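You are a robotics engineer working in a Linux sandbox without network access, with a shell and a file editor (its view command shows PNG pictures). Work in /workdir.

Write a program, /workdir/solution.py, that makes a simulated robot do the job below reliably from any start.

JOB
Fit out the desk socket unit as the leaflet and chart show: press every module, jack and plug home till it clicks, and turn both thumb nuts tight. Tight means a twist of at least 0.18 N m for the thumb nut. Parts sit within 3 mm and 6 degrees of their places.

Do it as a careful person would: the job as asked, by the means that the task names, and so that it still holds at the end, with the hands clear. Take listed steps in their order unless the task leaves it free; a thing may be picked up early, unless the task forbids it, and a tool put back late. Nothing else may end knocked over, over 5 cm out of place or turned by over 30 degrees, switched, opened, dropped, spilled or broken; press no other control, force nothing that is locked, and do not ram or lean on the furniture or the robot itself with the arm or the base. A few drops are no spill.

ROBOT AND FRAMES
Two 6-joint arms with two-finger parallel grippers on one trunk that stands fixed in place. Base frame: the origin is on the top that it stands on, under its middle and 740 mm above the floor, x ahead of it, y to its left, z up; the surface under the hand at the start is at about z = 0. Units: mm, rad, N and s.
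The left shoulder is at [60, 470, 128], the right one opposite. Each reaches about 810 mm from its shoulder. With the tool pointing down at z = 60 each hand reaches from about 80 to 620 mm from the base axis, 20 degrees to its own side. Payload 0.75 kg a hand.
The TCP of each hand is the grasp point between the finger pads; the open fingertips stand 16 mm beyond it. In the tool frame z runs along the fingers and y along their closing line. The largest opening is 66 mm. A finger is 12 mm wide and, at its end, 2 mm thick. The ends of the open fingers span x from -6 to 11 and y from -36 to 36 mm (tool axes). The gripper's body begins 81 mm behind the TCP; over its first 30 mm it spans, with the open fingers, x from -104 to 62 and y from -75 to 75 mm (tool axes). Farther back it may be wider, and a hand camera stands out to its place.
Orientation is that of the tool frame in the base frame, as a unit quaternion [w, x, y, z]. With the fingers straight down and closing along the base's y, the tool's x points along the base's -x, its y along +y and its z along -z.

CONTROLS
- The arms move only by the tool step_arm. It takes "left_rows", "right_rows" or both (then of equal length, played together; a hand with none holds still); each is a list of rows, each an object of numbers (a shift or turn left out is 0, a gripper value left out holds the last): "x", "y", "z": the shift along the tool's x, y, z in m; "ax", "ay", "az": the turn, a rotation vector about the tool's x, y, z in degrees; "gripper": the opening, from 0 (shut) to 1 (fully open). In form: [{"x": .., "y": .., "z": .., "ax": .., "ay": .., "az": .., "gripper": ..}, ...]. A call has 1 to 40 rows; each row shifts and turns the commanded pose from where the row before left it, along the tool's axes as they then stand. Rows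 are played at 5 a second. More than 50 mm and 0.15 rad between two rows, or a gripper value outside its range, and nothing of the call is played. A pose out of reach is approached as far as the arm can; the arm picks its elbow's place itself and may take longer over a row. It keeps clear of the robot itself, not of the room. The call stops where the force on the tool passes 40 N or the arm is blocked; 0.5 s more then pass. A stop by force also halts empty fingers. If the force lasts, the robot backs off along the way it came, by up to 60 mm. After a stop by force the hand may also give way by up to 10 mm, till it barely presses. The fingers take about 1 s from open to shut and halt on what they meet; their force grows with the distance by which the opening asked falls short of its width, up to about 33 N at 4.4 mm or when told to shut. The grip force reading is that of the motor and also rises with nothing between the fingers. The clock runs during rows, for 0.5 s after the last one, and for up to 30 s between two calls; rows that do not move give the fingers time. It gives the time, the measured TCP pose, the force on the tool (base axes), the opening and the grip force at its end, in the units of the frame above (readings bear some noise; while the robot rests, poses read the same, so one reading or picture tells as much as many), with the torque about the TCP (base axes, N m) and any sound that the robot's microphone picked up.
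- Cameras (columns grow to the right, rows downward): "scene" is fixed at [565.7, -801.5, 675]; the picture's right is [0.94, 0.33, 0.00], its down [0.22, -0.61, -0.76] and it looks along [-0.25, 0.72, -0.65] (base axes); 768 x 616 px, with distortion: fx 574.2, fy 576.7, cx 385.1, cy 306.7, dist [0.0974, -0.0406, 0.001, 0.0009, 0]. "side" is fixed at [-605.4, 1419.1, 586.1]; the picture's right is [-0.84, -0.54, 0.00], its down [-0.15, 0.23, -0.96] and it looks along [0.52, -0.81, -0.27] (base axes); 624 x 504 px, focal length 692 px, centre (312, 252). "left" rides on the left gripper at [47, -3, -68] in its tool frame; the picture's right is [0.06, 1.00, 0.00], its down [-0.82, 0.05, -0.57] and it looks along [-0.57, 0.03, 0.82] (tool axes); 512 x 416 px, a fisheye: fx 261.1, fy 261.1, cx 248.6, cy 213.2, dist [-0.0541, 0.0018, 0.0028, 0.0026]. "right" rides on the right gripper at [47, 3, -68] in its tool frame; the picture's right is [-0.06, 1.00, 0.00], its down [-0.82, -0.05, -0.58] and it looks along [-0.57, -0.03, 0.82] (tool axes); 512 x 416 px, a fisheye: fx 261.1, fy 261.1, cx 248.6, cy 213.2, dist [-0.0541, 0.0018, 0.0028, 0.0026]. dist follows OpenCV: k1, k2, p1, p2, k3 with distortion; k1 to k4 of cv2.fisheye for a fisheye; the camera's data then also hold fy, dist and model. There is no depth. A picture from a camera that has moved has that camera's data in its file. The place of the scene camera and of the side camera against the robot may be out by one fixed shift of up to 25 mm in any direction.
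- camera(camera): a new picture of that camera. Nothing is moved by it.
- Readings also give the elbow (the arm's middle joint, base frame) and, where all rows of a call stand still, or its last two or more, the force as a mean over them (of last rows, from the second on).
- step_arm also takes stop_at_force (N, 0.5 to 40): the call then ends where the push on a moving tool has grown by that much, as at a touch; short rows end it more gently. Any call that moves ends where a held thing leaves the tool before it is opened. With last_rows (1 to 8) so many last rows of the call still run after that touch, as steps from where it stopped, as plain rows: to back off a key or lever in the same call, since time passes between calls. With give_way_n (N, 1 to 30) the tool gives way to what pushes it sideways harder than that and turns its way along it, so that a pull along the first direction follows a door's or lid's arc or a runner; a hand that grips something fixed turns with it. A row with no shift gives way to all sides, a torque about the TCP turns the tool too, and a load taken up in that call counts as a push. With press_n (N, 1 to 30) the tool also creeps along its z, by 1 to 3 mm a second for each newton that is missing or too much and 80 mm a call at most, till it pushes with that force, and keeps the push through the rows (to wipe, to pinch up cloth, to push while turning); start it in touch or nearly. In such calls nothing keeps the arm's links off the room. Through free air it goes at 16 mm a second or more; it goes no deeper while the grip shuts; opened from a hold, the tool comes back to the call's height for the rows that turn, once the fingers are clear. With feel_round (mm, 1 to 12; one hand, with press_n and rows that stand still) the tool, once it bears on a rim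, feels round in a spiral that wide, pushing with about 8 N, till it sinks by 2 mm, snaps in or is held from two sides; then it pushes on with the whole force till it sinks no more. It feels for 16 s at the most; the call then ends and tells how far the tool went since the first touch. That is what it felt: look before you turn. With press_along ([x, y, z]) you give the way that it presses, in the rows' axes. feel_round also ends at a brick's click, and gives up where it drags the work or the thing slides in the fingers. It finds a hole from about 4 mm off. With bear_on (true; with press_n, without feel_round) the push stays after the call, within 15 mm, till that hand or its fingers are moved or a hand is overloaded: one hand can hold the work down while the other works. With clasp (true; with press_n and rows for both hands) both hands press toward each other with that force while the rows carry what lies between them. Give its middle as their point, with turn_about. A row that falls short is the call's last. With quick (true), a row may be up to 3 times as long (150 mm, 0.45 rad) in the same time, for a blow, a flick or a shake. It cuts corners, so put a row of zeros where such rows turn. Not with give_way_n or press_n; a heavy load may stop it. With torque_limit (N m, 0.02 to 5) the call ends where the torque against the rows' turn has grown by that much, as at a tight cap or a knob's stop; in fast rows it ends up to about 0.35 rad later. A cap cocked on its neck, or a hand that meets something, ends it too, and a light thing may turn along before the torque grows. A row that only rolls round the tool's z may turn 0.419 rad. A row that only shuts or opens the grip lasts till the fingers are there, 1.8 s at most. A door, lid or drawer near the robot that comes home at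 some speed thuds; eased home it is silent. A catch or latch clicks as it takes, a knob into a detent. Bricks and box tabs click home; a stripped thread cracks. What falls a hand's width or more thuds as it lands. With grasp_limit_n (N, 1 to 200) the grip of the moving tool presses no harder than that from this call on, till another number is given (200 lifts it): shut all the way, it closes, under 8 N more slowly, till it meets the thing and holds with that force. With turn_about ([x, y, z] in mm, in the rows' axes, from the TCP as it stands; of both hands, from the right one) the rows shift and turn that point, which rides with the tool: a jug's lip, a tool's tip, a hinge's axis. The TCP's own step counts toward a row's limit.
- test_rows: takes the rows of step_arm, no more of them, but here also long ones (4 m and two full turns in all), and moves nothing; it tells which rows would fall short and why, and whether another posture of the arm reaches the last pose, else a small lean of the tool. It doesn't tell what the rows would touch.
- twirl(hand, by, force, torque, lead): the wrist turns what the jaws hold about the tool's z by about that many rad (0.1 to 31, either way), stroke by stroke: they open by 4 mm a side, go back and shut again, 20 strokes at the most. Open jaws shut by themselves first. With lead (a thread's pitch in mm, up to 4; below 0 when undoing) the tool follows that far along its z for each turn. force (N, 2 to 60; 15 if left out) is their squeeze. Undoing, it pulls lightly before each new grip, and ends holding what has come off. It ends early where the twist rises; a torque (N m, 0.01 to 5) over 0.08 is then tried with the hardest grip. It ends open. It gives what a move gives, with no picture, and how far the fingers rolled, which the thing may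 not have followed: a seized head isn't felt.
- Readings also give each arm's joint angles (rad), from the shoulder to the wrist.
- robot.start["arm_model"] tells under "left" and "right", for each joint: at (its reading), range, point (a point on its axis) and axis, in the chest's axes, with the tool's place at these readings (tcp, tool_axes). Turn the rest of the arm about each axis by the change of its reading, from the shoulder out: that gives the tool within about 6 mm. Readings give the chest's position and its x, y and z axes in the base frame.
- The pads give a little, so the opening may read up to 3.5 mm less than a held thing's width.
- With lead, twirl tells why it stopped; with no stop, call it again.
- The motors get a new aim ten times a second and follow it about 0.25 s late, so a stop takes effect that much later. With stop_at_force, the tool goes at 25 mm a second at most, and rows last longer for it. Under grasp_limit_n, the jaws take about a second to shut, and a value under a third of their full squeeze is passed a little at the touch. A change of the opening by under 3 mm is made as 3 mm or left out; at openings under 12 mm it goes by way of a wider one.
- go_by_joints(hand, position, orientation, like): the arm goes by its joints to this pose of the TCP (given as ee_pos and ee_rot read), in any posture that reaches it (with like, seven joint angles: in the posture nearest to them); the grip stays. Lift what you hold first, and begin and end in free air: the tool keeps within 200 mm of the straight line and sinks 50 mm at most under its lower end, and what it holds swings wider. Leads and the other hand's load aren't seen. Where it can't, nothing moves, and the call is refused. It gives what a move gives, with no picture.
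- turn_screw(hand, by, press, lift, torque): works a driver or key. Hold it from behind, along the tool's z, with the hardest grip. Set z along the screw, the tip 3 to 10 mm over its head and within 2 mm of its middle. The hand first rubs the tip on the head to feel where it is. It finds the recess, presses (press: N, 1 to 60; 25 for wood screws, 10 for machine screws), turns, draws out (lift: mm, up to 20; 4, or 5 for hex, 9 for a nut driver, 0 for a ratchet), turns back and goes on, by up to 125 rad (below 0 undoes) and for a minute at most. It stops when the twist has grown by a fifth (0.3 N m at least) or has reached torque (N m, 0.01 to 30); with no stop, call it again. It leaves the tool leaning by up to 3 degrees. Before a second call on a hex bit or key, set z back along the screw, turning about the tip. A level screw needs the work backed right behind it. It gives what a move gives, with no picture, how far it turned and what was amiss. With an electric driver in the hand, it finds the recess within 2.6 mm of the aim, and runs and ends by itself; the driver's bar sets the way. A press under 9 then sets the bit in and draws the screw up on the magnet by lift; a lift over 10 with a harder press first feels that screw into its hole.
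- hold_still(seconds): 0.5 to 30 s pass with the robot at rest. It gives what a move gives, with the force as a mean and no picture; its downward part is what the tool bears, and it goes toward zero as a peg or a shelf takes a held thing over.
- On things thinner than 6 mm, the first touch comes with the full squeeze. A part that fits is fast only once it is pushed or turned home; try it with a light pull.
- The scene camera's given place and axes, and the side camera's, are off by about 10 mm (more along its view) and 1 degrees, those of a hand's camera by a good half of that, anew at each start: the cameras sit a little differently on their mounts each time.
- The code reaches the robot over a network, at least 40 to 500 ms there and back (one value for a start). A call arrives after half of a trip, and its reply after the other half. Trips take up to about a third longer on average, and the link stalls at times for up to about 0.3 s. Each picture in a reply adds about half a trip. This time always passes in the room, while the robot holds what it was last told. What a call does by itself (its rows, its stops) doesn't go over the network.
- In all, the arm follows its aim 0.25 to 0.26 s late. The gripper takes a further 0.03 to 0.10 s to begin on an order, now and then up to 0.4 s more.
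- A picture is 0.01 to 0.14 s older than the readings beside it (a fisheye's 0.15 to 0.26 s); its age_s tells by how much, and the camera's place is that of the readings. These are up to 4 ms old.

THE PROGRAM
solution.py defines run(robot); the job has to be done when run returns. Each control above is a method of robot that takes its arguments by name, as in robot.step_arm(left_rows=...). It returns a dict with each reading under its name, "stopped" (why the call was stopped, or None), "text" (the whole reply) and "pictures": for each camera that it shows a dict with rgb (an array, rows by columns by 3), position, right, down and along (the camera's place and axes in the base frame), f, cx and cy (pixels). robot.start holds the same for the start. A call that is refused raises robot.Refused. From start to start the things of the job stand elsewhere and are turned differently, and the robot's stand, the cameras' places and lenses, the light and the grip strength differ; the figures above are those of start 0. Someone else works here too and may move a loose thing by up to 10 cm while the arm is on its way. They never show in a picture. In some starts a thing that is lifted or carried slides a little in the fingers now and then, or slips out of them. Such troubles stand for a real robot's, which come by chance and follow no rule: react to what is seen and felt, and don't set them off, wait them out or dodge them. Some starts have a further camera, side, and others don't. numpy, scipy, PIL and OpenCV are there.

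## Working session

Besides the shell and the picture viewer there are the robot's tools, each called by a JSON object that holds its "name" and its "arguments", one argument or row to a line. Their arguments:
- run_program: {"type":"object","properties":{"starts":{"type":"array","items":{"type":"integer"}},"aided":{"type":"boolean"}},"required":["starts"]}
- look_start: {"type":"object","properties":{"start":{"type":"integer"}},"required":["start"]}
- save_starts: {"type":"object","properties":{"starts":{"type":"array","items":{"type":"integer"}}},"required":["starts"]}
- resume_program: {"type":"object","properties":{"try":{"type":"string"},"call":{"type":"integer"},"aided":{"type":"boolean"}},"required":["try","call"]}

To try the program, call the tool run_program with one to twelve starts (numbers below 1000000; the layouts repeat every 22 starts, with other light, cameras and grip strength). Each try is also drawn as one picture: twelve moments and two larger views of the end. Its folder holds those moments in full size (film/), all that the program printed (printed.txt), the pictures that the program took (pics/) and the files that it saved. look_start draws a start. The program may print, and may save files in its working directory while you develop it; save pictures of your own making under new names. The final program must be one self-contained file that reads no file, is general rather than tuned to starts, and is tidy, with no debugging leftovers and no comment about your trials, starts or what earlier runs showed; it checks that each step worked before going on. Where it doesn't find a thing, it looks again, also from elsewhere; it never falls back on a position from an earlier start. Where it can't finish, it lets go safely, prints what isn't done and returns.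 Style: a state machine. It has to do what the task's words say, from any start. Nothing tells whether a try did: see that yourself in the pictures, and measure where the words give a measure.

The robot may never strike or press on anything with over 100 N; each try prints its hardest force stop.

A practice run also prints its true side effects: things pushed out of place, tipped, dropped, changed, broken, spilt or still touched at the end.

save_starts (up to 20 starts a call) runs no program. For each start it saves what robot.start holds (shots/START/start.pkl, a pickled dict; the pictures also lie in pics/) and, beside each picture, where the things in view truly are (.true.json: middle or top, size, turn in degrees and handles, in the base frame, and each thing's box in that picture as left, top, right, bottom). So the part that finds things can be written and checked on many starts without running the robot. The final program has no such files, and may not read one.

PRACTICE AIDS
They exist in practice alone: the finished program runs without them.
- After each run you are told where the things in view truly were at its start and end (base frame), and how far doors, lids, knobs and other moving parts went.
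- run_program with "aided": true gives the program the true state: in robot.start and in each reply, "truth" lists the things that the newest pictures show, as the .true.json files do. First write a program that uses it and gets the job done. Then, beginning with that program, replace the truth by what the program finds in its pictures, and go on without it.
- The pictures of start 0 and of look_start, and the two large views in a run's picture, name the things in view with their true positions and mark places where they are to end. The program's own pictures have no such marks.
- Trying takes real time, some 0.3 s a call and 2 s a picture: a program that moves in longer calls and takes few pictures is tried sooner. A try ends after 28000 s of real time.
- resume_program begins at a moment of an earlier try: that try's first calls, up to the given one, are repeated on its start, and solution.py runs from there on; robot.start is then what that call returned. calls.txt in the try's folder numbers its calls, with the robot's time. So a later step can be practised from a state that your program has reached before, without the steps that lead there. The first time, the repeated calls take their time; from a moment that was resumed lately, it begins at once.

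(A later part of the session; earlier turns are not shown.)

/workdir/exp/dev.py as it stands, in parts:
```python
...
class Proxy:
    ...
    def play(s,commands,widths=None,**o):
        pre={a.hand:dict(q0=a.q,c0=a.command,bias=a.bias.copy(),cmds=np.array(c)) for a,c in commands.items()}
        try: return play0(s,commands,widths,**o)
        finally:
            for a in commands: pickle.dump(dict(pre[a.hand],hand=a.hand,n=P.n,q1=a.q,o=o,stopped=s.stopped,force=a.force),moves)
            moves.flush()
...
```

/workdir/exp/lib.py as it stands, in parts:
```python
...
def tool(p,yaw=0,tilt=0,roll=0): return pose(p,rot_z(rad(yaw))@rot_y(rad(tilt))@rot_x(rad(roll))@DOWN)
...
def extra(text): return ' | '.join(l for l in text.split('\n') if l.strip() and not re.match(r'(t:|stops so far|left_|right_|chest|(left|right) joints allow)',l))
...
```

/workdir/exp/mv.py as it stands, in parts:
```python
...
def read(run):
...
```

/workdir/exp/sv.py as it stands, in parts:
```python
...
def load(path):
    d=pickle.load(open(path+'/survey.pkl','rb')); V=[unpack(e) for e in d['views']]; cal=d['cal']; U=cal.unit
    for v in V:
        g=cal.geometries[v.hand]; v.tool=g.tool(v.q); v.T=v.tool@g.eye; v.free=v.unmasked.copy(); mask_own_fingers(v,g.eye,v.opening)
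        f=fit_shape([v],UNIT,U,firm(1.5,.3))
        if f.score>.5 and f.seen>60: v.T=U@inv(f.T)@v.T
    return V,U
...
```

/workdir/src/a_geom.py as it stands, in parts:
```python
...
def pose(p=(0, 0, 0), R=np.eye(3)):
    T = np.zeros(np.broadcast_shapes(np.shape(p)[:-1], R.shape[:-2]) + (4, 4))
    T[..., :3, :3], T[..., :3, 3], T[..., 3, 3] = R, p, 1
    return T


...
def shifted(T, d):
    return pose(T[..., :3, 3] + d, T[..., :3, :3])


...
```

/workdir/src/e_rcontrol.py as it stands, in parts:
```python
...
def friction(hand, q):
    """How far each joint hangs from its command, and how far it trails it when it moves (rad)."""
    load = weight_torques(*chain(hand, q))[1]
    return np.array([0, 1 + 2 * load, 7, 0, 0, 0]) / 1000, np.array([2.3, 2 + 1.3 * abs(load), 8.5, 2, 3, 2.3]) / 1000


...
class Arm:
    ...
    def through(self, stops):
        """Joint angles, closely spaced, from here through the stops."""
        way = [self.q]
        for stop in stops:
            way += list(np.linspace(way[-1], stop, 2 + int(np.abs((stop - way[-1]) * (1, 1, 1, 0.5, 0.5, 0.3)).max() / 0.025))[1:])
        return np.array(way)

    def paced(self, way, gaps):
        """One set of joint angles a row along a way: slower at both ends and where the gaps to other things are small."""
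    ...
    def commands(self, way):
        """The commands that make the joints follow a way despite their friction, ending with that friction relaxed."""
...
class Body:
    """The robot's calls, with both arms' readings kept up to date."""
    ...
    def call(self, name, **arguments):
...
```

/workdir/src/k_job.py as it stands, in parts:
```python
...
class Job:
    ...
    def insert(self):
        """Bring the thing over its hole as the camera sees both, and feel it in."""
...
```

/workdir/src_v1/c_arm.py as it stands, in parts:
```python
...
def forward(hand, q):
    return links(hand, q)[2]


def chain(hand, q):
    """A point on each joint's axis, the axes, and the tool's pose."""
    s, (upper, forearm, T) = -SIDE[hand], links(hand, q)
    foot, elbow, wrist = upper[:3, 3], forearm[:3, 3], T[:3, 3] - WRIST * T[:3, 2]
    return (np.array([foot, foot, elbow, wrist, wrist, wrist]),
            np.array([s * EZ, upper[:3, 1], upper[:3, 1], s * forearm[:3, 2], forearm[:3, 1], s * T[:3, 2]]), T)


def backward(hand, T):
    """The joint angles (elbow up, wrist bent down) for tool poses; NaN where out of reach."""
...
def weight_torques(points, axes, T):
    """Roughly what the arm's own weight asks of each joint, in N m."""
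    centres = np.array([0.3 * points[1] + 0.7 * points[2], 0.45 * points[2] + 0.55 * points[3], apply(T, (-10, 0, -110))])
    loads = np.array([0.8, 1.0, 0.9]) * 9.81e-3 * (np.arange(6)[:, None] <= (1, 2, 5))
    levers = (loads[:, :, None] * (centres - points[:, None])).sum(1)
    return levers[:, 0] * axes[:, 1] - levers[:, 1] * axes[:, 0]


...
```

```bash
cd /workdir; cat src/h_find.py; cat exp/dev.py; cat lg; cat solution.py
```

```text
# ---------------------------------------------------------------- finding things in pictures

GRID = 4.0
GROUND = np.stack(np.meshgrid(np.arange(-70, 640, GRID), np.arange(-660, 661, GRID), [0.0], indexing="ij"), -1)[:, :, 0]


def terrain(points, shapes):
    """The height of what is known under points of the table."""
    height = np.zeros(points.shape[:-1])
    for shape, T in shapes:
        if T[2, 2] > 0.99:
            local = apply(inv(T), points)[..., :2]
            for lo, hi in shape.boxes:
                inside = ((local > lo[:2]) & (local < hi[:2])).all(-1)
                height[inside] = np.maximum(height[inside], T[2, 3] + hi[2])
    return height


def shown(view, points, others):
    """Which points the view shows."""
    out = view.is_free(view.project(points))
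    out[out] = ~hidden(view, points[out], others)
    return out


def read_table(view, room):
    """Note the table's tint in a view: all colours are told against it."""
    points = level_shifts(220, 12, 480) + (230, 0, 1)
    points = points[norm(points - view.T[:3, 3], axis=1) < 380]
    points = points[shown(view, points, room.shapes())]
    if len(points) > 40:
        room.table_tints[view.hand] = np.median(tints(view, view.project(points)), 0)
    view.table = room.table_tints[view.hand]


def good_views(views, point, others, count):
    """The nearest views that show a point, from unlike sides."""
    around = point + np.array([(0, 0, 0), (9, 0, 3), (-9, 0, 3), (0, 9, 3), (0, -9, 3)])
    costs = {}
    for view in views:
        if norm(view.T[:3, 3] - point) < 420:
            share = shown(view, around, others).mean()
            if share > 0.3:
                costs[view] = norm(view.T[:3, 3] - point) / share ** 0.7 * (1 + (norm(view.project(point) - view.centre) / 330) ** 4)
    chosen = []
    while costs and len(chosen) < count:
        chosen.append(min(costs, key=costs.get))
        side = unit(chosen[-1].T[:3, 3] - point)
        costs = {v: c * (1 + 0.3 * math.exp(-(angle_to(unit(v.T[:3, 3] - point), side) / 25) ** 2))
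                 for v, c in costs.items() if v is not chosen[-1]}
    return chosen


class Votes:
    """Over the table: how much the views agree that there is something of each colour at a height above what is known."""

    def __init__(self, views, others, height):
        self.ground = terrain(GROUND, others)
        points = GROUND + EZ * (self.ground[..., None] + height)
        self.maps = {name: np.zeros(self.ground.shape) for name in COLOURS}
        total = np.full(self.ground.shape, 0.05)
        for view in views:
            distance = norm(points - view.T[:3, 3], axis=2)
            seen = distance < 420
            seen[seen] = shown(view, points[seen], others)
            weight = (250 / np.maximum(distance[seen], 150)) ** 3
            total[seen] += weight
            for name, share in colour_shares(view, view.project(points[seen])).items():
                self.maps[name][seen] += share * weight
        for name in self.maps:
            self.maps[name] /= total

    def spots(self, colours, size, count, taken):
        """The likeliest places, apart from those taken, for a thing of some colours and about a size: points on what it would lie on."""
        votes = sum(self.maps[colour] * np.where(self.ground > 0, 0.5 if colour in NEUTRAL else 1, 1) for colour in colours)
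        for shape, T in taken:
            hull = cv2.convexHull(np.round((apply(T, shape.corners)[:, 1::-1] - GROUND[0, 0, 1::-1]) / GRID).astype(np.int32))
            cv2.fillConvexPoly(votes, hull, 0)
            cv2.polylines(votes, [hull], True, 0, 3)
        inner = cv2.GaussianBlur(votes, (0, 0), size / 4 / GRID)
        rating = inner - 0.9 * cv2.GaussianBlur(votes, (0, 0), size / 1.3 / GRID)
        peaks = np.argwhere((rating == cv2.dilate(rating, np.ones((7, 7)))) & (rating > 0.07))
        peaks = peaks[np.argsort(-rating[tuple(peaks.T)])][:count]
        return [GROUND[i, j] + EZ * np.median(self.ground[max(i - 1, 0):i + 2, max(j - 1, 0):j + 2]) for i, j in peaks]


def face_error(view, shape, T, others):
    """How far the holes and marks of a module's face are from what the view shows, and how much the view counts."""
    squareness = T[:3, 2] @ unit(view.T[:3, 3] - apply(T, shape.face[0]))
    if squareness < 0.5:
        return 0.0, 0.0
    seen = shown(view, apply(T, shape.face), others)
    if seen.mean() < 0.7:
        return 0.0, 0.0
    tint = tints(view, view.project(apply(T, shape.face[seen])))
    off = tint - np.median(tint[~shape.marked[seen]], 0)
    red = np.clip((off[:, 0] - 0.25) / 0.15, 0, 1)
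    dark = np.clip((-off[:, 2] - 0.25) / 0.15, 0, 1) * (1 - red)
    wrong = np.abs(red - shape.marked[seen]) if shape.rocker else np.abs(dark - shape.marked[seen]) + red
    return wrong.mean(), squareness ** 8


def merit_of(views, thing, T, others):
    """How well a thing at T explains the views (0 to 1): by its edges, its colour inside and not outside, and its face."""
    shape, merits, weights, faces = thing.shape, [0.0], [3.0], [(0.0, 0.01)]
    for view in views:
        own = fit_shape([view], shape, T, firm(0.7, 0.2), others, reaches=(3,), most=200)
        inner = apply(own.T, shape.inner)
        inner = view.project(inner[shown(view, inner, others)])
        if own.seen < 8 or len(inner) < 10:
            continue
        outline = view.project(apply(own.T, shape.corners))
        ways = rot_z(circle_steps(10))[:, :2, 0]
        ring = outline[(outline @ ways.T).argmax(0)] + 3.5 * ways
        ring = np.concatenate([ring * k + np.roll(ring, 1, 0) * (1 - k) for k in (0.2, 0.5, 0.8)])
        shares, outside = colour_shares(view, inner), colour_shares(view, ring)[thing.colour]
        inside = shares[thing.colour] + shape.rocker * shares["red"]
        merits.append(0.5 * own.score + 0.5 * min(inside.mean() / 0.6, 1) - 0.25 * (outside * view.is_free(ring)).mean())
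        weights.append(own.seen)
        if shape.face is not None:
            faces.append(face_error(view, shape, own.T, others))
    errors, counts = np.transpose(faces)
    return np.average(merits, weights=weights) - 1.5 * np.average(errors, weights=counts)


def settle(views, thing, starts, others):
    """Fit a thing from several starts, as it rests there or, where several views clearly tell so, as leaning. Sets the fit's merit."""
    fits, shape, reaches = [], thing.shape, (6, 4, 2.5)
    for start in starts:
        lever, lowest = start[:3, :3] @ shape.middle, apply(start, shape.corners)[:, 2].min()
        fit = level = fit_shape(views, shape, start, firm((5, 5, 0.3), (0.5, 0.5, 10), lever=lever), others, reaches, most=200)
        if len(views) > 1:
            leaning = fit_shape(views, shape, level.T, firm(4, 9, lever=lever), others, reaches, start, most=200)
            if (leaning.score > level.score + 0.04 and angle_to(leaning.T[2, :3], start[2, :3]) > 4
                    and apply(leaning.T, shape.corners)[:, 2].min() > min(lowest - 1.5, 2.5)):
                fit = leaning
        fit.merit = merit_of(views, thing, fit.T, others) - 0.02 * (fit is not level)
        fits.append(fit)
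    return max(fits, key=lambda fit: fit.merit)


def fit_in_hole(views, thing, bottom, heights, others):
    """Fit a thing that stands in a hole, at one of some heights over the pose bottom or near the first. Sets the fit's merit."""
    poses = shifted(bottom, np.outer(heights, EZ))
    starts = [poses[0]] + best_starts(views, thing.shape, poses, level_shifts(0.5, 0.5), 3, others, 150, 2)
    fits = [fit_shape(views, thing.shape, T, firm((0.4, 0.4, 0.3 + 1.7 * (len(poses) > 1)), 1.2), others, (4, 3, 2), most=300) for T in starts]
    for fit in fits:
        fit.merit = merit_of(views, thing, fit.T, others)
    return max(fits, key=lambda fit: fit.merit + fit.score + 0.04 * (fit is fits[0]))


SURE, CREDIBLE, LIKELY = 0.7, 0.62, 0.5
LEANS = [np.eye(3)] + [tipped(axis, degrees) for axis in (0, 1) for degrees in (-12, 12)]


def examine(views, thing, spot, others, usual):
    """The best fit of a thing that lies about a spot, in its usual way or else in any other."""
    views, best, shape = good_views(views, spot + EZ * 12, others, 4), Fit(None), thing.shape
    others = [(s, T) for s, T in others if norm(apply(T, s.middle) - spot) < s.radius + 130]
    key = (usual, *np.round(spot / 10), *(view.number for view in views[:2]))
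    if key in thing.examined:
        return best
    thing.examined.add(key)
    for R in (thing.kind.rests[:1] if usual else thing.kind.rests) if views else ():
        span = 360 / thing.turns if abs(R[2, 2]) > 0.99 else 360
        yaws = pose(spot, rot_z(rad(np.arange(0, span, 12.0 if span > 20 else span))))
        poses = [T @ thing.resting(lean @ R) for T in yaws for lean in (LEANS[:1] if usual or shape.face is not None else LEANS)]
        fit = settle(views, thing, best_starts(views[:3], shape, poses, level_shifts(8 + shape.radius / 6, 2.5), 3 if usual else 5, others, 100), others)
        if shape.face is not None and fit.merit > 0:
            fit = max(fit, settle(views, thing, [fit.T @ pose(R=tipped(2, 90))], others), key=lambda f: f.merit)
        fit.merit -= 0.02 * (R is not thing.kind.rests[0])
        best = max(best, fit, key=lambda f: f.merit)
    return best


def find_things(views, things, room, usual, hints=()):
    """Give a pose to those of the things that the views show, where that is better than the one they have."""
    fixed, votes = room.shapes([t for t in room.things if not (t.home or t.kind is FRAME)]), {}
    for thing in things:
        holes = [(room.unit @ thing.slot, [0])] if thing.slot is not None else []
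        holes += [(room.seats(thing)[0], thing.heights)] if thing.offered else []
        for bottom, heights in holes:
            others = room.shapes([thing])
            fit = fit_in_hole(good_views(views, apply(bottom, thing.shape.middle), others, 4), thing, bottom, heights, others)
            if fit.merit > CREDIBLE and thing.merit < SURE:
                thing.pose, thing.merit, thing.entered = fit.T, max(fit.merit, SURE), len(heights) > 1
    for large, colour in itertools.product((True, False), COLOURS):
        group = [t for t in things if t.merit < SURE and t.colour == colour and (t.shape.face is not None) == large]
        if not group:
            continue
        if large not in votes:
            votes[large] = Votes(views, fixed, 36 if large else 6)
        taken = [(t.shape, t.pose) for t in room.placed(group) if not (t.home or t.kind is FRAME)]
        colours = [colour] + ["red"] * any(t.shape.rocker for t in group)
        spots = votes[large].spots(colours, 45 if large else min(t.shape.radius for t in group) * 1.2, len(group) + 3, taken)
        others = room.shapes(group)
        fits = [(settle(good_views(views, t.middle, others, 4), t, [t.pose], others), t) for t in group if t.pose is not None]
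        rated = [(fit.merit, fit.T, t) for fit, t in fits if fit.merit > LIKELY]
        for spot, as_usual in [(spot, True) for spot in hints if not large] + [(spot, usual) for spot in spots]:
            if sum(merit > SURE for merit, _, _ in share_out(rated)) == len(group):
                break
            fits = [(examine(views, t, spot, others, as_usual), t) for t in group]
            rated += [(fit.merit, fit.T, t) for fit, t in fits if fit.merit > LIKELY]
        for thing in group:
            thing.pose, thing.merit = None, 0.0
        for merit, T, thing in share_out(rated):
            thing.pose, thing.merit = T, merit


def share_out(rated):
    """Of (merit, pose, thing), the best, with no thing twice and no two in one place."""
    kept = []
    for merit, T, thing in sorted(rated, key=lambda r: -r[0] - r[2].shape.radius / 300):
        middle = apply(T, thing.shape.middle)
        if all(thing is not t and norm(middle - apply(S, t.shape.middle)) > 0.5 * (t.shape.radius + thing.shape.radius) for _, S, t in kept):
            kept.append((merit, T, thing))
    return kept


def find_boards(views, room):
    """The two boards that lean behind the frame."""
    room.furniture = []
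    for shape, y in BOARDS:
        T = room.unit @ pose((190, y, 1), rot_y(-BOARD_LEAN))
        near = [v for v in views if shown(v, apply(T, shape.points), room.shapes()).mean() > 0.35]
        near = sorted(near, key=lambda v: norm(v.T[:3, 3] - T[:3, 3]))[:5]
        starts = best_starts(near, shape, turned(T, T[:3, 3], np.arange(-14, 15, 2)), level_shifts(60, 4), 8, room.shapes(), 60, 12)
        fit = best_fit(near, shape, starts, firm((10, 10, 1), (0.5, 2, 4)), room.shapes(), reaches=(8, 5, 3), most=150)
        room.furniture.append((shape, fit.T if fit.score > 0.4 else shifted(T, -40 * EX)))
        log("board %.2f" % fit.score)


def find_frame(views, frame, room, around, reach, turn):
    frame.pose, others = None, room.shapes([frame])
    near = [v for y in (-140, 140) for v in good_views(views, apply(around, (0, y, 14)), others, 2)]
    starts = best_starts(near, frame.shape, turned(around, around[:3, 3], np.arange(-turn, turn + 1, 2)), level_shifts(reach, 3), 4, others, 90)
    fit = best_fit(near, frame.shape, starts, firm((8, 8, 4), (3, 3, 3)), others, reaches=(8, 5, 3, 2), most=300)
    frame.merit = fit.score
    if fit.score > LIKELY:
        frame.pose = fit.T
"""dev wrapper: logs, state pickles, resume"""
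import sys; sys.path.insert(0,'/workdir/exp')
import lib
from lib import *
import traceback, copy, json
class Proxy:
    def __init__(s,robot,n=0): s.r=robot; s.n=n; s.t=robot.start['t']; s.start=robot.start; s.Refused=robot.Refused; s.picn={}
    def __getattr__(s,name):
        f=getattr(s.r,name)
        def g(**k):
            s.n+=1; r=f(**k); s.t=r.get('t',s.t) or s.t
            if name!='camera':
                e=extra(r['text']).replace('; the commanded pose is now the measured one','')
                if e: lib.log('    TEXT',e[:300])
            return r
        return g
def fmt(a):
    if isinstance(a,np.ndarray): return '['+' '.join('%.1f'%x for x in a.ravel())+']'
    if isinstance(a,float): return '%.1f'%a
    if isinstance(a,(list,tuple)): return '('+', '.join(x if isinstance(x,str) else '%.2f'%x if isinstance(x,float) else fmt(x) for x in a)+')'
    return str(a)
def run(robot,resume=None,patch=None,stop=None,hook=None):
    out=open('log.txt','w'); shows=open('shows.pkl','wb'); os.makedirs('st',exist_ok=True)
    P=Proxy(robot,int(resume.split('/')[-1].split('.')[0]) if resume else 0)
    moves=open('moves.pkl','wb'); play0=lib.Body.play
    def play(s,commands,widths=None,**o):
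        pre={a.hand:dict(q0=a.q,c0=a.command,bias=a.bias.copy(),cmds=np.array(c)) for a,c in commands.items()}
        try: return play0(s,commands,widths,**o)
        finally:
            for a in commands: pickle.dump(dict(pre[a.hand],hand=a.hand,n=P.n,q1=a.q,o=o,stopped=s.stopped,force=a.force),moves)
            moves.flush()
    lib.Body.play=play
    def log(*a,job=None,state=None,arm=None,way=None,slow=None):
        if way is not None: pickle.dump(dict(hand=arm.hand,n=P.n,way=np.array(way),slow=slow),moves)
        print('%d %.0f %.0f'%(P.n,P.t,time.process_time()),*map(fmt,a),file=out,flush=True)
        if job is not None and state.name in('CHOOSE','DECIDE','RECOVER'):
            r,job.body.robot=job.body.robot,None
            try: pickle.dump((job,state.name,{k:getattr(lib,k).grasps for k in KINDS}),open('st/%d.pkl'%P.n,'wb'))
            finally: job.body.robot=r
        if job is not None and hook: hook(job,state)
        if job is not None and stop and stop(job,state): raise KeyboardInterrupt
    def show(view,tag,thing,T,at=None):
        pickle.dump(dict(n=view.call,tag=tag,name=thing.name,T=T,at=at,view={k:x for k,x in view.__dict__.items() if k not in('tone','free','unmasked','maps')}),shows); shows.flush()
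    lib.log,lib.show=log,show
    look0=lib.Body.look
    def look(s,arm):
        v=look0(s,arm); v.call=P.n; P.first=v.first=getattr(P,'__dict__').get('first',v.number-1); return v
    lib.Body.look=look
    seek0=lib.Scout.seek
    def seek(s,things,around,views=()):
        if views: pickle.dump(dict(views=[({k:x for k,x in v.__dict__.items() if k not in('tone','free','unmasked','maps')}) for v in views],unit=s.room.unit),open('wide.pkl','wb'))
        return seek0(s,things,around,views)
    lib.Scout.seek=seek
    try:
        if resume:
            job,state=load_job('/workdir/runs/'+resume); job.body.robot=P
            if patch: patch(job)
            job.run(State[state])
        else: Job(P).run()
    except KeyboardInterrupt: print('stopped by dev')
    except Exception: log(traceback.format_exc()); print(traceback.format_exc()[-600:])
    log('END')
#!/bin/bash
# lg RUN from to : compact log
grep -v "  off " /workdir/runs/$1*/log.txt | awk -v a=${2:-0} -v b=${3:-99999} '$1+0>=a && $1+0<=b' | grep -v -E "${4:-APPROACH|CHOOSE|DECIDE|reached|TAKE |place 0|host 0| cal }" | sed 's/the \(left\|right\) tool went since the first touch://; s/stopped in row [0-9]* (\(left\|right\) hand)://; s/it sank and bears again, or is held from two sides/sank/' | awk '{$2="";$3="";print}' | cut -c1-${W:-130}
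import sys; sys.path.insert(0,'/workdir/exp')
import dev, lib
from lib import *
START=int(os.getcwd().split('start')[-1].split('_')[0])
def hook(job,state):
    if state.name=='CHOOSE' and not hasattr(job,'cut'):
        job.cut=1
        for t in job.room.things:
            if t.kind not in (FRAME,NUT) and t.pose is not None: job.room.furniture.append((t.shape,t.pose))
        job.room.things[:]=[t for t in job.room.things if t.kind in (FRAME,NUT)]
def stop(job,state):
    return state.name=='FINISH' or job.body.robot.t>900
t0=lib.Job.tighten
def tighten(s):
    r=t0(s); arm=s.arm; nut=s.thing
    if nut.home:
        lib.log('PROBE'); seat=nut.pose
        goal=s.come_over(EZ*5.5,37,range(0,360,30))@pose((TIP[0],0,0)); arm=s.arm; s.reach(arm,goal)
        for tq in ((.15,.2,.25,.25) if 'left' in nut.name else (.25,.32,.4,.5,.7)):
            lib.log('limit %.2f'%tq); s.stroke(arm,goal,200,.8,.03,tq); s.body.call('hold_still',seconds=1); lib.log('  held %.3f %.3f'%(arm.torque[2],arm.q[5]))
        s.body.grip({arm:37}); s.body.withdraw(arm,30,EZ); s.body.sight_seated(s.body.look(arm),nut); nut.pose=seat
    return r
lib.Job.tighten=tighten
def run(robot): dev.run(robot,hook=hook,stop=stop)
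```

```bash
cd /workdir; cat exp/mv.py; cat exp/lib.py; python - <<'E'
import pickle,glob,numpy as np
np.set_printoptions(precision=3,suppress=True,linewidth=150)
for s in range(0,12):
    d=pickle.load(open(f'shots/{s}/start.pkl','rb'))
    print(s,np.array(d['left_ee_pos']),np.array(d['left_ee_rot']),np.array(d['right_ee_pos']),np.array(d['right_ee_rot']))
E
```

```text
import sys; sys.path.insert(0,'/workdir/exp')
from lib import *
def read(run):
    out=[]; f=open(run+'/moves.pkl','rb')
    while True:
        try: e=pickle.load(f)
        except Exception: return out
        if 'way' in e:
            for m in out[::-1]:
                if m['hand']==e['hand']: m.update(e); break
        else: out.append(e)
if __name__=='__main__':
    for m in read(glob.glob('/workdir/runs/'+sys.argv[1])[0]):
        if m['hand']!=sys.argv[2] or not int(sys.argv[3])<=m['n']<=int(sys.argv[4]): continue
        if 'way' in m:
            w=m['way']; d=w[-1]-(w[-3] if len(w)>2 else m['q0']); hang,trail=friction(m['hand'],w[-1])
            print(m['n'],'S' if m['slow'] else 'T',''.join('+' if x>.0015 else '-' if x<-.0015 else '.' for x in d),'miss',((m['q1']-w[-1])*1000).round().astype(int),'q-c-hang',((m['q1']-m['cmds'][-1]-hang)*1000).round().astype(int),'z %.1f'%(forward(m['hand'],m['q1'])-forward(m['hand'],w[-1]))[2,3])
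        elif 'press_n' in m['o'] or m['stopped']: print(m['n'],'REBASE')
import glob,pickle,time,sys,os,re
def log(*a,**k): pass
def show(*a,**k): pass
for _f in sorted(glob.glob('/workdir/src/[a-y]_*.py')): exec(compile(open(_f).read(),_f,'exec'))
np.set_printoptions(suppress=True,linewidth=200,precision=2)
def tool(p,yaw=0,tilt=0,roll=0): return pose(p,rot_z(rad(yaw))@rot_y(rad(tilt))@rot_x(rad(roll))@DOWN)
def bgr(v): return np.clip(24*np.expm1(v.tone[:,:,::-1]/TONES),0,255).astype(np.uint8)
def overlay(v,items,s=2,box=None,gamma=1.0,rot=False,mask=False):
    im=bgr(v)
    if gamma!=1: im=(255*(im/255.)**gamma).astype(np.uint8)
    if mask: im[cv2.morphologyEx(v.free,cv2.MORPH_GRADIENT,np.ones((2,2),np.uint8))>0]=(255,0,0)
    x0,y0=0,0
    if box is not None:
        x0,y0,x1,y1=[int(b) for b in box]; im=cv2.copyMakeBorder(im,600,600,600,600,0)[y0+600:y1+600,x0+600:x1+600]
    im=cv2.resize(im,None,fx=s,fy=s,interpolation=cv2.INTER_CUBIC if s>1 else cv2.INTER_AREA)
    for k,(sh,T) in enumerate(items):
        idx=seen_points(v,sh,T,[it for j,it in enumerate(items) if j!=k],most=5000) if hasattr(sh,'n1') else slice(None)
        for u in (v.project(apply(T,sh.points[idx]))-(x0,y0)+0.5)*s-0.5:
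            cv2.circle(im,(int(u[0]*16),int(u[1]*16)),10 if s<4 else 14,[(0,255,0),(255,0,255),(0,255,255),(255,255,0)][k%4],-1,cv2.LINE_AA,4)
    return cv2.rotate(im,cv2.ROTATE_180) if rot else im
def zoom(v,p,r,items=(),size=300,gamma=.6,**kw):
    c=np.clip(v.project(p),-200,700); k=norm(v.project(p+v.T[:3,0]*r)-v.project(p)); k=min(max(int(k),8),250)
    return cv2.resize(overlay(v,list(items),size/2/k,(int(c[0])-k,int(c[1])-k,int(c[0])+k,int(c[1])+k),gamma=gamma,rot=True,**kw),(size,size))
def label(im,t):
    for k,l in enumerate(t.split('\n')):
        cv2.putText(im,l,(2,11+12*k),0,.4,(0,0,0),3); cv2.putText(im,l,(2,11+12*k),0,.4,(255,255,255),1)
    return im
def mont(ims,n,out):
    H=max(i.shape[0] for i in ims); W=max(i.shape[1] for i in ims)
    ims=[cv2.copyMakeBorder(i,0,H-i.shape[0],0,W-i.shape[1],0) for i in ims]
    while len(ims)%n: ims.append(np.zeros_like(ims[0]))
    cv2.imwrite(out,np.vstack([np.hstack(ims[i:i+n]) for i in range(0,len(ims),n)]))
def extra(text): return ' | '.join(l for l in text.split('\n') if l.strip() and not re.match(r'(t:|stops so far|left_|right_|chest|(left|right) joints allow)',l))
def pack(v): return (cv2.imencode('.png',v.tone)[1],{k:x for k,x in v.__dict__.items() if k not in('tone','free','unmasked','maps')})
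def unpack(e):
    v=View.__new__(View); v.__dict__.update(e[1]); v.tone=cv2.imdecode(e[0],1); v.maps=None
    v.free=np.zeros(v.tone.shape[:2],np.uint8); v.free[3:-3,3:-3]=1
    y,x=np.ogrid[:v.height,:v.width]; v.free[np.hypot(x-v.centre[0],y-v.centre[1])>262]=0; v.unmasked=v.free.copy()
    if hasattr(v,'tool'): mask_own_fingers(v,inv(v.tool)@v.T,v.opening)
    return v
def rectify(v,z,xr,yr,s=1):
    X,Y=np.meshgrid(np.arange(xr[1],xr[0],-1/s),np.arange(yr[1],yr[0],-1/s),indexing='ij'); uv=v.project(np.stack([X,Y,X*0+z],-1))
    return (sample(bgr(v),uv)*v.is_free(uv)[...,None]).astype(np.uint8)
KINDS='MODULE JACK FRAME NUT PLUG CHARGER STICK RECEIVER DONGLE'.split()
def load_job(path):
    job,state,_=pickle.load(open(path,'rb')); fresh={t.name:t for t in make_things()}
    for t in job.room.things:
        f=fresh[t.name]
        if job.plan and job.plan.thing is t: f.kind.grasps=t.kind.grasps
        t.kind,t.shape,t.seat=f.kind,f.shape,f.seat
        for k,x in f.__dict__.items(): t.__dict__.setdefault(k,x)
    return job,state
def pic_view(run,attrs,n=None):
    fs=sorted((f for f in glob.glob(run+'/pics/*.png') if not f.split('/')[-1].startswith('000')),key=lambda f:int(f.split('/')[-1].split('_')[0]))
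    f=[fs[attrs['number']-1-attrs.get('first',0)]]; assert attrs['hand'] in f[0].split('/')[-1]
    tone=cv2.GaussianBlur(np.log1p(cv2.imread(f[0])[:,:,::-1].astype(np.float32)/24),(0,0),0.6)
    v=unpack((cv2.imencode('.png',np.round(tone*TONES).astype(np.uint8))[1],{k:x for k,x in attrs.items() if k!='tool'})); v.tool=attrs['tool']; return v
def read_shows(run):
    out=[]; f=open(run+'/shows.pkl','rb')
    while True:
        try: out.append(pickle.load(f))
        except EOFError: return out
0 [331.5 255.4 285.9] [-0.005  0.001  1.     0.005] [286.8 -33.2 263.1] [-0.004 -0.002  1.    -0.008]
1 [319.7 149.2 257.8] [-0.004  0.002  1.     0.006] [345.3 -71.3 233.9] [-0.005 -0.003  1.    -0.007]
2 [321.5 146.6 272.6] [-0.005  0.002  1.     0.006] [ 328.8 -127.   234.2] [-0.005 -0.003  1.    -0.007]
3 [278.4 218.9 308.6] [-0.004  0.001  1.     0.005] [286.5 -39.8 268.7] [-0.002 -0.002  1.    -0.004]
4 [334.1 250.8 235.8] [-0.005  0.001  1.     0.004] [340.  -93.6 234.8] [-0.004 -0.004  1.    -0.006]
5 [315.8 158.9 281.5] [-0.004  0.002  1.     0.006] [345.6 -71.  233.4] [-0.005 -0.003  1.    -0.007]
6 [352.  224.7 235.3] [-0.005  0.002  1.     0.005] [287.9 -25.1 234.1] [-0.004 -0.001  1.    -0.007]
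7 [312.1 164.9 235.3] [-0.004  0.002  1.     0.006] [339.9 -92.4 234.5] [-0.005 -0.004  1.    -0.006]
8 [282.7  58.3 273.5] [-0.003  0.002  1.     0.007] [ 300.9 -184.6  280.3] [-0.004 -0.002  1.    -0.006]
9 [314.8 159.3 235.4] [-0.004  0.003  1.     0.006] [ 314.6 -160.4  263. ] [-0.004 -0.004  1.    -0.004]
10 [326.3 133.3 234.9] [-0.004  0.002  1.     0.006] [ 319.1 -150.7  235.6] [-0.004 -0.003  1.    -0.005]
11 [288.3 205.2 280.1] [-0.004  0.001  1.     0.005] [ 332.5 -117.3  257. ] [-0.005 -0.003  1.    -0.006]
```

```bash
cd /workdir; cat > exp/fr.py <<'E'
import sys; sys.path.insert(0,'/workdir/exp')
from mv import *
from scipy.optimize import least_squares
def segs(run,hand):
    out=[[]]
    for m in read(run):
        if m['hand']!=hand: continue
        if 'way' in m: out[-1].append(m)
        elif 'press_n' in m['o'] or m['stopped']: out.append([])
    return out
def lean_of(m):
    lean=np.zeros(6); last=m['q0']
    for q in m['way']: lean=np.clip(lean+(q-last)/0.004,-1,1); last=q
    return lean
if __name__=='__main__':
  runs=sorted(glob.glob('/workdir/runs/'+sys.argv[1]+'*'))
  for run in runs:
    for hand in HANDS:
        S=segs(run,hand); s=S[0]; print(run[-10:],hand,[len(x) for x in S])
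        c0=s[0]['c0']; T0=forward(hand,c0)
        def res(x,show=False):
            E=pose(T0[:3,3]+x[:3],DOWN)@inv(T0); r=[]
            for m in s:
                c=backward(hand,E@forward(hand,m['cmds'][-1])); g=weight_torques(*chain(hand,m['q1'])); l=lean_of(m)
                pred=c+(x[3:9]*g+np.r_[0,x[21:23],0,0,0])/1000-(x[9:15]+x[15:21]*np.abs(g))/1000*l*-1
                r.append((m['q1']-pred)*1000)
            r=np.array(r)
            if show: print('  rms',r.std(0),'max',np.abs(r).max(0))
            return np.r_[r.ravel(),x[15:21]*2,x[21:23]*.3,x[3:9]*.05]
        f=least_squares(res,np.zeros(23),loss='soft_l1',f_scale=2); x=f.x
        print('  shift',x[:3],'q0-c0',(c0-backward(hand,pose(T0[:3,3]+x[:3],DOWN)))*1000,'\n  hang',x[3:9],x[21:23],'ahead',x[9:15],x[15:21]); res(x,True)
E
python exp/fr.py 028
```

```text
028_start0 left [28, 0, 0, 14, 17]
  shift [-0.34 -1.8   4.62] q0-c0 [-4.68  5.14  9.7   0.01  1.57 -5.68] 
  hang [-0.    2.78  3.12  9.97 -1.43 31.91] [-6.82 -4.57] ahead [  0.12 -10.04  -0.29  -0.01  -0.77   0.41] [ 0.    0.86 -0.14  0.06 -0.08 -0.01]
  rms [2.57 4.48 7.63 2.09 3.15 3.73] max [ 9.59 11.14 18.76  4.01  7.29  9.97]
028_start0 right [27, 0, 19, 33]
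  shift [ 1.23 -1.91  6.13] q0-c0 [ 4.02 16.02 -6.4  -0.02  7.79 -1.99] 
  hang [ -0.     2.93   2.23  -1.15  -4.78 -97.63] [-5.64 -4.03] ahead [-0.73 -1.08 -1.76 -1.02 -0.66  0.44] [-0.   -0.29  0.38  0.16  0.08 -0.  ]
  rms [3.66 4.07 7.76 2.36 4.56 4.12] max [10.44 11.39 17.12  5.21 11.26 10.12]
028_start3 left [21, 0, 0, 16]
  shift [-0.48  0.44  2.77] q0-c0 [-0.23  9.51 -1.32 -0.    6.22 -2.23] 
  hang [-0.    2.24  1.16  4.4   5.16 -4.28] [-4.83  4.35] ahead [-0.37 -5.37  2.31 -0.89  0.17 -0.26] [ 0.    0.54 -0.36  0.01 -0.04 -0.03]
  rms [1.95 3.71 6.75 2.6  4.47 4.33] max [ 5.71  8.07 18.62  9.01 12.38  9.63]
028_start3 right [21, 0, 12, 13, 19]
  shift [ 1.42 -1.27  4.79] q0-c0 [ 3.05  1.36 15.13  1.99 -7.09 -0.95] 
  hang [  0.     2.15   0.73 -18.73   7.03  -6.97] [-8.41  3.67] ahead [ 0.7  -8.67  3.87 -1.09  2.92  0.01] [-0.    1.35  0.02  0.14  0.19 -0.02]
  rms [2.96 3.77 4.81 4.77 3.88 4.39] max [ 8.27  9.64 13.15 11.66 10.54 10.15]
028_start8 left [31, 12]
  shift [0.26 1.62 5.62] q0-c0 [ 2.14 14.35 -3.87 -0.    5.92 -2.86] 
  hang [ -0.     1.71  -0.63   3.53  11.04 -62.06] [1.56 6.95] ahead [ 1.46 -6.47  4.06 -0.25 -0.96  0.08] [-0.    0.71 -1.08 -0.08 -0.03 -0.01]
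  rms [3.65 5.31 7.52 3.77 3.92 4.81] max [ 9.81 16.06 26.59 12.68 14.76 14.79]
028_start8 right [31, 10]
  shift [ 0.48 -1.54  6.27] q0-c0 [ 3.63 10.97  7.43  0.01 -1.    0.64] 
  hang [ 0.    2.21  1.75  8.44  1.62 67.65] [-0.43 -0.33] ahead [0.09 0.92 2.1  0.15 1.63 0.47] [-0.    0.01  0.37 -0.1   0.04  0.04]
  rms [3.87 4.54 5.15 3.71 3.6  5.23] max [ 8.76 10.35 16.51 14.67 11.59 15.78]
```

```bash
cd /workdir; python exp/mv.py 028_start0 left 0 400 | cut -c1-110 | awk 'NR>14' | head -70; ./lg 028_start3 0 400 | sed -n '20,75p'
```

```text
30 T ++-+-+ miss [  2 -13   1 -11  -8  -2] q-c-hang [  2 -13   1 -11  -8  -2] z 3.4
32 T --+-+- miss [ 4 -2  1  7 -7  0] q-c-hang [ 4 -2  1  7 -7  0] z 0.4
63 T ++-.-- miss [  3   1 -26  -5   6   6] q-c-hang [  3   1 -26  -5   6   6] z 7.1
67 S .+++-- miss [  4   1 -31  -2  14   5] q-c-hang [  4   1 -31  -2  14   5] z 8.2
71 S .--.+. miss [ 0 -1 -1  2 -6  0] q-c-hang [  4   0 -26   0   6   3] z 1.0
73 T -++--. miss [ 2 -3  7  0  3  1] q-c-hang [  5  -3 -19   0  10   4] z -0.6
76 T +---+- miss [ 0 -2  6 -1 -1 -1] q-c-hang [  3  -2 -20  -1   6   2] z -0.7
78 T .+-+-+ miss [ 2 -1  3 -6  0  3] q-c-hang [  5  -1 -23  -6   7   6] z -0.7
80 T --+-+- miss [ -9  -4  21   7 -11  -8] q-c-hang [-5 -4 -5  7 -4 -4] z -5.4
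85 T ++-++- miss [  0  10 -18   1   6   2] q-c-hang [  3  10 -44   1  13   5] z -0.4
89 S .++.-- miss [ 0 -1 -9  0  6  3] q-c-hang [  4  -1 -35   0  12   6] z 3.0
91 S ..-.++ miss [ 0  8 -7  4  1  0] q-c-hang [  4   7 -41   4  12   6] z -2.0
92 S +-+--+ miss [  2  -7  22  -4 -12  10] q-c-hang [  6  -1 -17  -1   0  16] z -3.4
95 S .+..-. miss [ 2 -1  0  0  1 -8] q-c-hang [  7  -1 -21   0   4   6] z 0.4
96 REBASE
98 REBASE
99 REBASE
101 S .--.+. miss [-48  26   9 -19  -6  11] q-c-hang [-48  10   2 -19  -6  11] z -13.9
104 S .--.+. miss [-5 -1  1 -4  5 -3] q-c-hang [-43   4   0 -19   0   6] z 0.1
107 T --++++ miss [-1 -9  2  4  6 -4] q-c-hang [-43  -5   2 -14   5   3] z 1.5
124 T ++-.-+ miss [-4 -6 19  4 -4 -6] q-c-hang [-47  -2  19 -14  -5   0] z -2.4
126 T .++.-. miss [ 0 -2 14  2 -2  1] q-c-hang [-42   2  15 -16  -3   7] z -3.0
127 S .++.-. miss [ 0  0 12  1  0  4] q-c-hang [-42   4  13 -17  -1  10] z -3.3
129 S .+.+-- miss [-2  4 -4  0  1  0] q-c-hang [-44   8   6 -17   0   9] z -1.0
131 S .--.+. miss [ 0  2 -1  4  2 -2] q-c-hang [-44  10   6 -12   2   8] z -1.0
133 T --+.-+ miss [-2 -1 -4 -2  0 -1] q-c-hang [-46   8   2 -15   2   7] z 1.7
134 S .++.-. miss [-1 -8  4 -3 -3  0] q-c-hang [-45   1  10 -17  -1   8] z 2.2
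136 S .+++-- miss [-2  0 -3  1  5 -4] q-c-hang [-47   3   6 -15   5   4] z 1.0
137 S +.+.-+ miss [ 1  0 -4 -6 -1  6] q-c-hang [-45   2   3 -21   2  11] z 1.1
138 S ..++.- miss [ 2  1 -1  2  2 -1] q-c-hang [-43   4   3 -18   4   9] z -0.2
139 S -..--. miss [ 0  1 -1  1 -3 -1] q-c-hang [-44   4   2 -17   1   8] z -0.0
140 REBASE
143 S .--.+. miss [ 1  4  2 -2 -1  4] q-c-hang [  1 -12  -5  -2  -1   4] z -2.1
145 S .--.+. miss [-1  3 -4  3  3 -2] q-c-hang [  0 -10  -9   1   3   1] z -0.2
146 T .+++-. miss [ 0 -4  7  1 -3  1] q-c-hang [  0 -14  -1   2  -1   3] z -0.4
148 S -+++-- miss [ 2 -1  0 -2  2  0] q-c-hang [  2 -11  -9  -2   4   2] z 0.5
151 S --++-- miss [  2  -3  10   3 -10   1] q-c-hang [  4 -14   1   2  -6   3] z -1.2
152 S -+--+. miss [-1 -3  9  3  0 -2] q-c-hang [  3 -17   8   5  -5   1] z -1.1
153 S .+--.+ miss [ 0 -3 -1  0  0  1] q-c-hang [  2 -19   5   4  -4   2] z 1.5
158 S -+++.- miss [ 3 -1  2 -4 -4  5] q-c-hang [  6 -20   8   0  -8   7] z -0.2
167 S -.+++. miss [-2  0 -4  0  3  1] q-c-hang [  3 -20   4   2  -4   7] z 0.9
176 S ..+--. miss [ 0  1 -4  2  1 -2] q-c-hang [  3 -19   1   4  -4   5] z 0.8
188 S .--.+. miss [ 0  5  4  1 -3  9] q-c-hang [  0 -10  -3   1  -3   9] z -3.1
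190 T .-.-+- miss [ 2  1 -3 -3 -1  3] q-c-hang [  2 -11  -7  -3  -3  10] z 0.7
192 S +++.-+ miss [-3  1 -4  1  7 -1] q-c-hang [ -3 -10  -8   1   5   6] z 0.8
194 S +.+--. miss [ 5 -1  2 -3 -4  0] q-c-hang [  3 -11  -6  -2  -1   6] z -0.2
195 S -.-++. miss [ 3 -1 -2 -3 -1  2] q-c-hang [  5 -12  -8  -4  -1   8] z 0.7
212 S .--.+. miss [ 1  2  5 -3  0 21] q-c-hang [  1 -14  -2  -3   0  21] z -2.0
214 T --+-+- miss [-3 -7 12 11  2 -4] q-c-hang [ -2 -21   9   9   2  13] z -2.0
78   pressed [-0.9 -1.1 -4.4] [-0.8 1.1 -6.7]
85   frame heights (1.48, 1.05)
85   pick 2.6 right site 8.5 24.7 open 40.7 tilt 30 skew 0 [174.1 -259.6 7.3]
88   lying 0.82 0.64 [-0.1 0.2 0.1 -0.0 0.0 -0.3]
88   pick 2.3 right site 8.5 24.7 open 40.7 tilt 30 skew 0 [174.1 -259.4 7.3]
90   lying 0.88 0.75 [-0.3 0.5 0.1 -0.0 0.0 -2.4]
92   shut 24.3 24.7 [-0.3 0.0 -0.4]
94   load 0.68 0.58 [0.3 -0.1 -0.8] [-0.0 -0.1 -0.0] 24.3
94   next 1.8 right tilt 30
94   INSERT left thumb nut
97   load 0.87 0.78 [0.4 0.1 -0.8] [0.0 0.1 0.0] 24.3
101   over [-0.2 -1.1 0.5] [-0.4 -0.9 0.0]
102   TEXT [-1.0, 0.0, -1.1]
102   felt [0.3 -0.3 1.0] [4.6 4.7 8.4]
103   load 0.85 0.73 [0.4 0.1 0.3] [0.0 1.0 0.0] 24.3
103   in? [0.8 0.8 1.3 3.8 -0.8 -5.0]
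105   INSPECT left thumb nut
106   seated 0.83 0.64 [0.2 0.3 1.6 0.3 0.0 0.0]
107   TIGHTEN left thumb nut
110   seated 0.84 0.65 [0.1 0.7 0.3 -0.4 0.2 0.0]
118   stroke 25.4 10.1 [-0.8 -0.3 -0.4] 2.79 0.00
119   turned 25.4 10.1 [-0.1 -0.3 -0.8] -2.71 0.03 [-0.6 -0.5 0.0]
122   stroke 24.6 11.2 [-0.6 -0.7 -0.2] 2.79 -0.01
123   turned 24.6 11.2 [-0.2 -0.3 -0.8] -2.69 0.01 [-0.1 0.3 -0.6]
126   stroke 25.4 10.9 [-0.6 -1.0 -0.6] 2.79 -0.04
127   turned 24.6 10.7 [1.9 -1.0 -0.7] -2.70 0.01 [3.6 -4.6 -0.2]
130   stroke 25.4 10.2 [-0.4 -1.1 -0.6] 2.80 0.04
131   turned 25.4 10.3 [0.5 -0.5 -1.0] -2.69 0.00 [1.3 -1.1 0.1]
134   stroke 24.8 9.8 [-0.5 -1.0 -0.8] 2.80 0.02
135   turned 24.6 11.8 [0.1 -0.6 -1.2] -2.69 0.03 [0.5 -2.0 -0.7]
138   stroke 25.4 9.9 [-0.9 -1.1 -0.8] 2.80 -0.03
139   turned 24.6 10.6 [0.4 -0.9 -0.9] -2.69 0.04 [0.5 -0.3 -0.8]
142   stroke 25.4 10.7 [-0.8 -1.2 -0.7] 2.79 0.04
143   TEXT the torque grew by the amount asked
143   turned 25.1 11.6 [0.7 -0.9 -0.9] -2.68 -0.03 [0.1 -1.0 -0.4]
148   stroke 24.3 28.6 [-0.2 -1.9 0.4] 2.79 -0.02
149   TEXT the torque grew by the amount asked
149   turned 24.3 28.8 [-0.6 -2.2 0.4] 2.49 -0.08 [-0.1 1.0 -0.3]
152   seated 0.83 0.63 [0.0 0.1 -5.4 0.6 0.7 -0.0]
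152   PROBE
154   seated 0.81 0.59 [0.1 0.1 -5.2 0.8 0.3 0.0]
155   limit 0.15
157   stroke 24.8 29.3 [-0.1 -0.5 -0.9] 2.39 -0.02
158   TEXT the torque grew by the amount asked
158   turned 24.8 29.2 [-0.1 -0.4 -0.8] 2.37 -0.10 [0.2 1.0 -0.4]
159   held -0.070 2.379
159   limit 0.20
161   stroke 24.8 29.2 [-0.1 -0.5 -0.8] 2.39 -0.06
162   TEXT the torque grew by the amount asked
162   turned 24.8 29.2 [-0.1 -0.5 -0.8] 2.37 -0.12 [0.2 0.9 0.0]
163   held -0.080 2.379
163   limit 0.25
165   stroke 24.8 28.7 [-0.1 -0.5 -0.7] 2.39 0.01
166   TEXT the torque grew by the amount asked
166   turned 24.3 29.2 [-0.2 -0.4 -0.6] 1.99 -0.02 [-0.5 0.3 -0.2]
167   held -0.020 1.992
```

```bash
cd /workdir; cat > solution.py <<'E'
import sys; sys.path.insert(0,'/workdir/exp')
import lib
from lib import *
from scipy.spatial.transform import Rotation as Ro
def run(robot):
    b=Body(robot); out=open('log.txt','w')
    def P(*a): print(*a,file=out,flush=True)
    arms=list(b.arms.values())
    for a in arms:
        a.command=backward(a.hand,pose(forward(a.hand,a.q-friction(a.hand,a.q)[0])[:3,3],DOWN))
    def centre(tag,which=arms):
        qs=[]; c={a:a.command.copy() for a in which}; d=np.array([12,-25,-30,12,12,12])/1000
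        for s in (1,-1):
            b.play({a:[c[a]+s*d*k for k in (.5,1,1,.8,.6,.4,.2,.1,0,0)] for a in which}); qs.append({a:a.q for a in which})
        for a in which:
            hang,trail=friction(a.hand,a.q)
            P(tag,a.hand,'mid-hang',(((qs[0][a]+qs[1][a])/2-c[a]-hang)*1000).round(),'half',((qs[0][a]-qs[1][a])*500*np.sign(d)).round(),'hang',(hang*1000).round()[1:3],'trail',(trail*1000).round()[1:3],'load',weight_torques(*chain(a.hand,a.q)).round(1)[[1,2,4]])
    def go(p,R=DOWN):
        b.play({a:a.commands(a.paced(a.through([backward(a.hand,pose(np.array(p)*(1,SIDE[a.hand],1),R))]),np.full(len(a.through([backward(a.hand,pose(np.array(p)*(1,SIDE[a.hand],1),R))])),24.))) for a in arms})
    centre('start')
    for p in ((300,150,200),(440,165,150),(250,450,130),(180,150,130),(430,450,150),(300,300,300)):
        go(p); centre(str(p))
    go((280,380,150)); centre('ref')
    for a in arms:
        T=pose((280,380*SIDE[a.hand],150),DOWN); x,y,z,w=Ro.from_matrix(T[:3,:3]).as_quat(); b.text=''
        b.call('go_by_joints',hand=a.hand,position=T[:3,3].tolist(),orientation=[w,x,y,z],like=np.insert(a.q,2,0).tolist()); P('GBJ',extra(b.text),a.reading[:3,3])
        a.command=backward(a.hand,T)
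    centre('gbj'); centre('gbj2')
    for a in arms:
        b.play({a:[a.command]*2},press_n=3); P('PRESS air',extra(b.text))
    centre('press air')
    for a in arms: a.bias[:]=0
    go((280,420,130)); centre('ref')
    b.play({a:[a.command]*2 for a in arms},press_n=3); P('PRESS2 air',extra(b.text)); centre('press2 air')
    for a in arms:
        T=pose((280,420*SIDE[a.hand],130),DOWN); x,y,z,w=Ro.from_matrix(T[:3,:3]).as_quat(); b.text=''
        b.call('go_by_joints',hand=a.hand,position=T[:3,3].tolist(),orientation=[w,x,y,z]); P('GBJ',extra(b.text),a.reading[:3,3])
        a.command=backward(a.hand,T); a.bias[:]=0
    centre('gbj')
    go((300,560,70))
    for k,(who,opt) in enumerate((([arms[0]],{}),([arms[1]],dict(feel_round=2)),(arms,{}),(arms,{}))):
        b.play({a:[a.command]*(3 if opt else 25) for a in who},press_n=10,**opt); P('PRESS table',extra(b.text),[a.tool[2,3] for a in who],[a.force for a in who])
        for a in who: a.bias[:]=0
        b.play({a:[backward(a.hand,shifted(forward(a.hand,a.command),EZ*z)) for z in (10,20,30,35)] for a in who}); centre('after',who)
E
echo
```

```text
(no output)
```

{"name": "run_program", "arguments": {
  "starts": [0],
  "aided": true
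}}

```text
start 0: the program ran to its end; ended at 195 s after 60 calls; force stops 0; side effects: none; picture: runs/029_start0/film.png
truly, at the start (base frame, mm): top frame middle [445.0, -15.0, 17.0], turned -90.0 degrees; switch module middle [444.0, -270.0, 24.0], turned -92.0 degrees; socket module middle [434.0, 233.0, 21.0], turned 162.0 degrees; socket module middle [464.0, -457.0, 21.0], turned 51.0 degrees; charging module middle [73.0, 151.0, 21.0], turned -139.0 degrees; jack carrier middle [453.0, -371.0, 21.0], turned -135.0 degrees; jack carrier middle [415.0, 333.0, 21.0], turned 125.0 degrees; blank module middle [104.0, 253.0, 21.0], turned -152.0 degrees; network jack middle [339.0, 371.0, 9.0], turned 66.0 degrees; video jack middle [292.0, 197.0, 9.0], turned 101.0 degrees; network jack middle [198.0, 174.0, 9.0], turned 64.0 degrees; audio jack middle [142.0, -95.0, 9.0], turned -145.0 degrees; memory stick middle [235.0, 5.0, 40.0], turned -90.0 degrees; receiver dongle middle [283.0, -248.0, 4.0], turned 116.0 degrees; video dongle middle [235.0, -95.0, 50.0], turned -90.0 degrees; phone charger middle [322.0, -352.0, 12.0], turned 32.0 degrees
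truly, at the end (base frame, mm): top frame middle [445.0, -15.0, 17.0], turned -90.0 degrees; switch module middle [444.0, -270.0, 24.0], turned -92.0 degrees; socket module middle [434.0, 233.0, 21.0], turned 162.0 degrees; socket module middle [464.0, -457.0, 21.0], turned 51.0 degrees; charging module middle [73.0, 151.0, 21.0], turned -139.0 degrees; jack carrier middle [453.0, -371.0, 21.0], turned -135.0 degrees; jack carrier middle [415.0, 333.0, 21.0], turned 125.0 degrees; blank module middle [104.0, 253.0, 21.0], turned -152.0 degrees; network jack middle [339.0, 371.0, 9.0], turned 66.0 degrees; video jack middle [292.0, 197.0, 9.0], turned 101.0 degrees; network jack middle [198.0, 174.0, 9.0], turned 64.0 degrees; audio jack middle [142.0, -95.0, 9.0], turned -145.0 degrees; memory stick middle [235.0, 5.0, 40.0], turned -90.0 degrees; receiver dongle middle [283.0, -248.0, 4.0], turned 116.0 degrees; video dongle middle [235.0, -95.0, 50.0], turned -90.0 degrees; phone charger middle [322.0, -352.0, 12.0], turned 32.0 degrees
```

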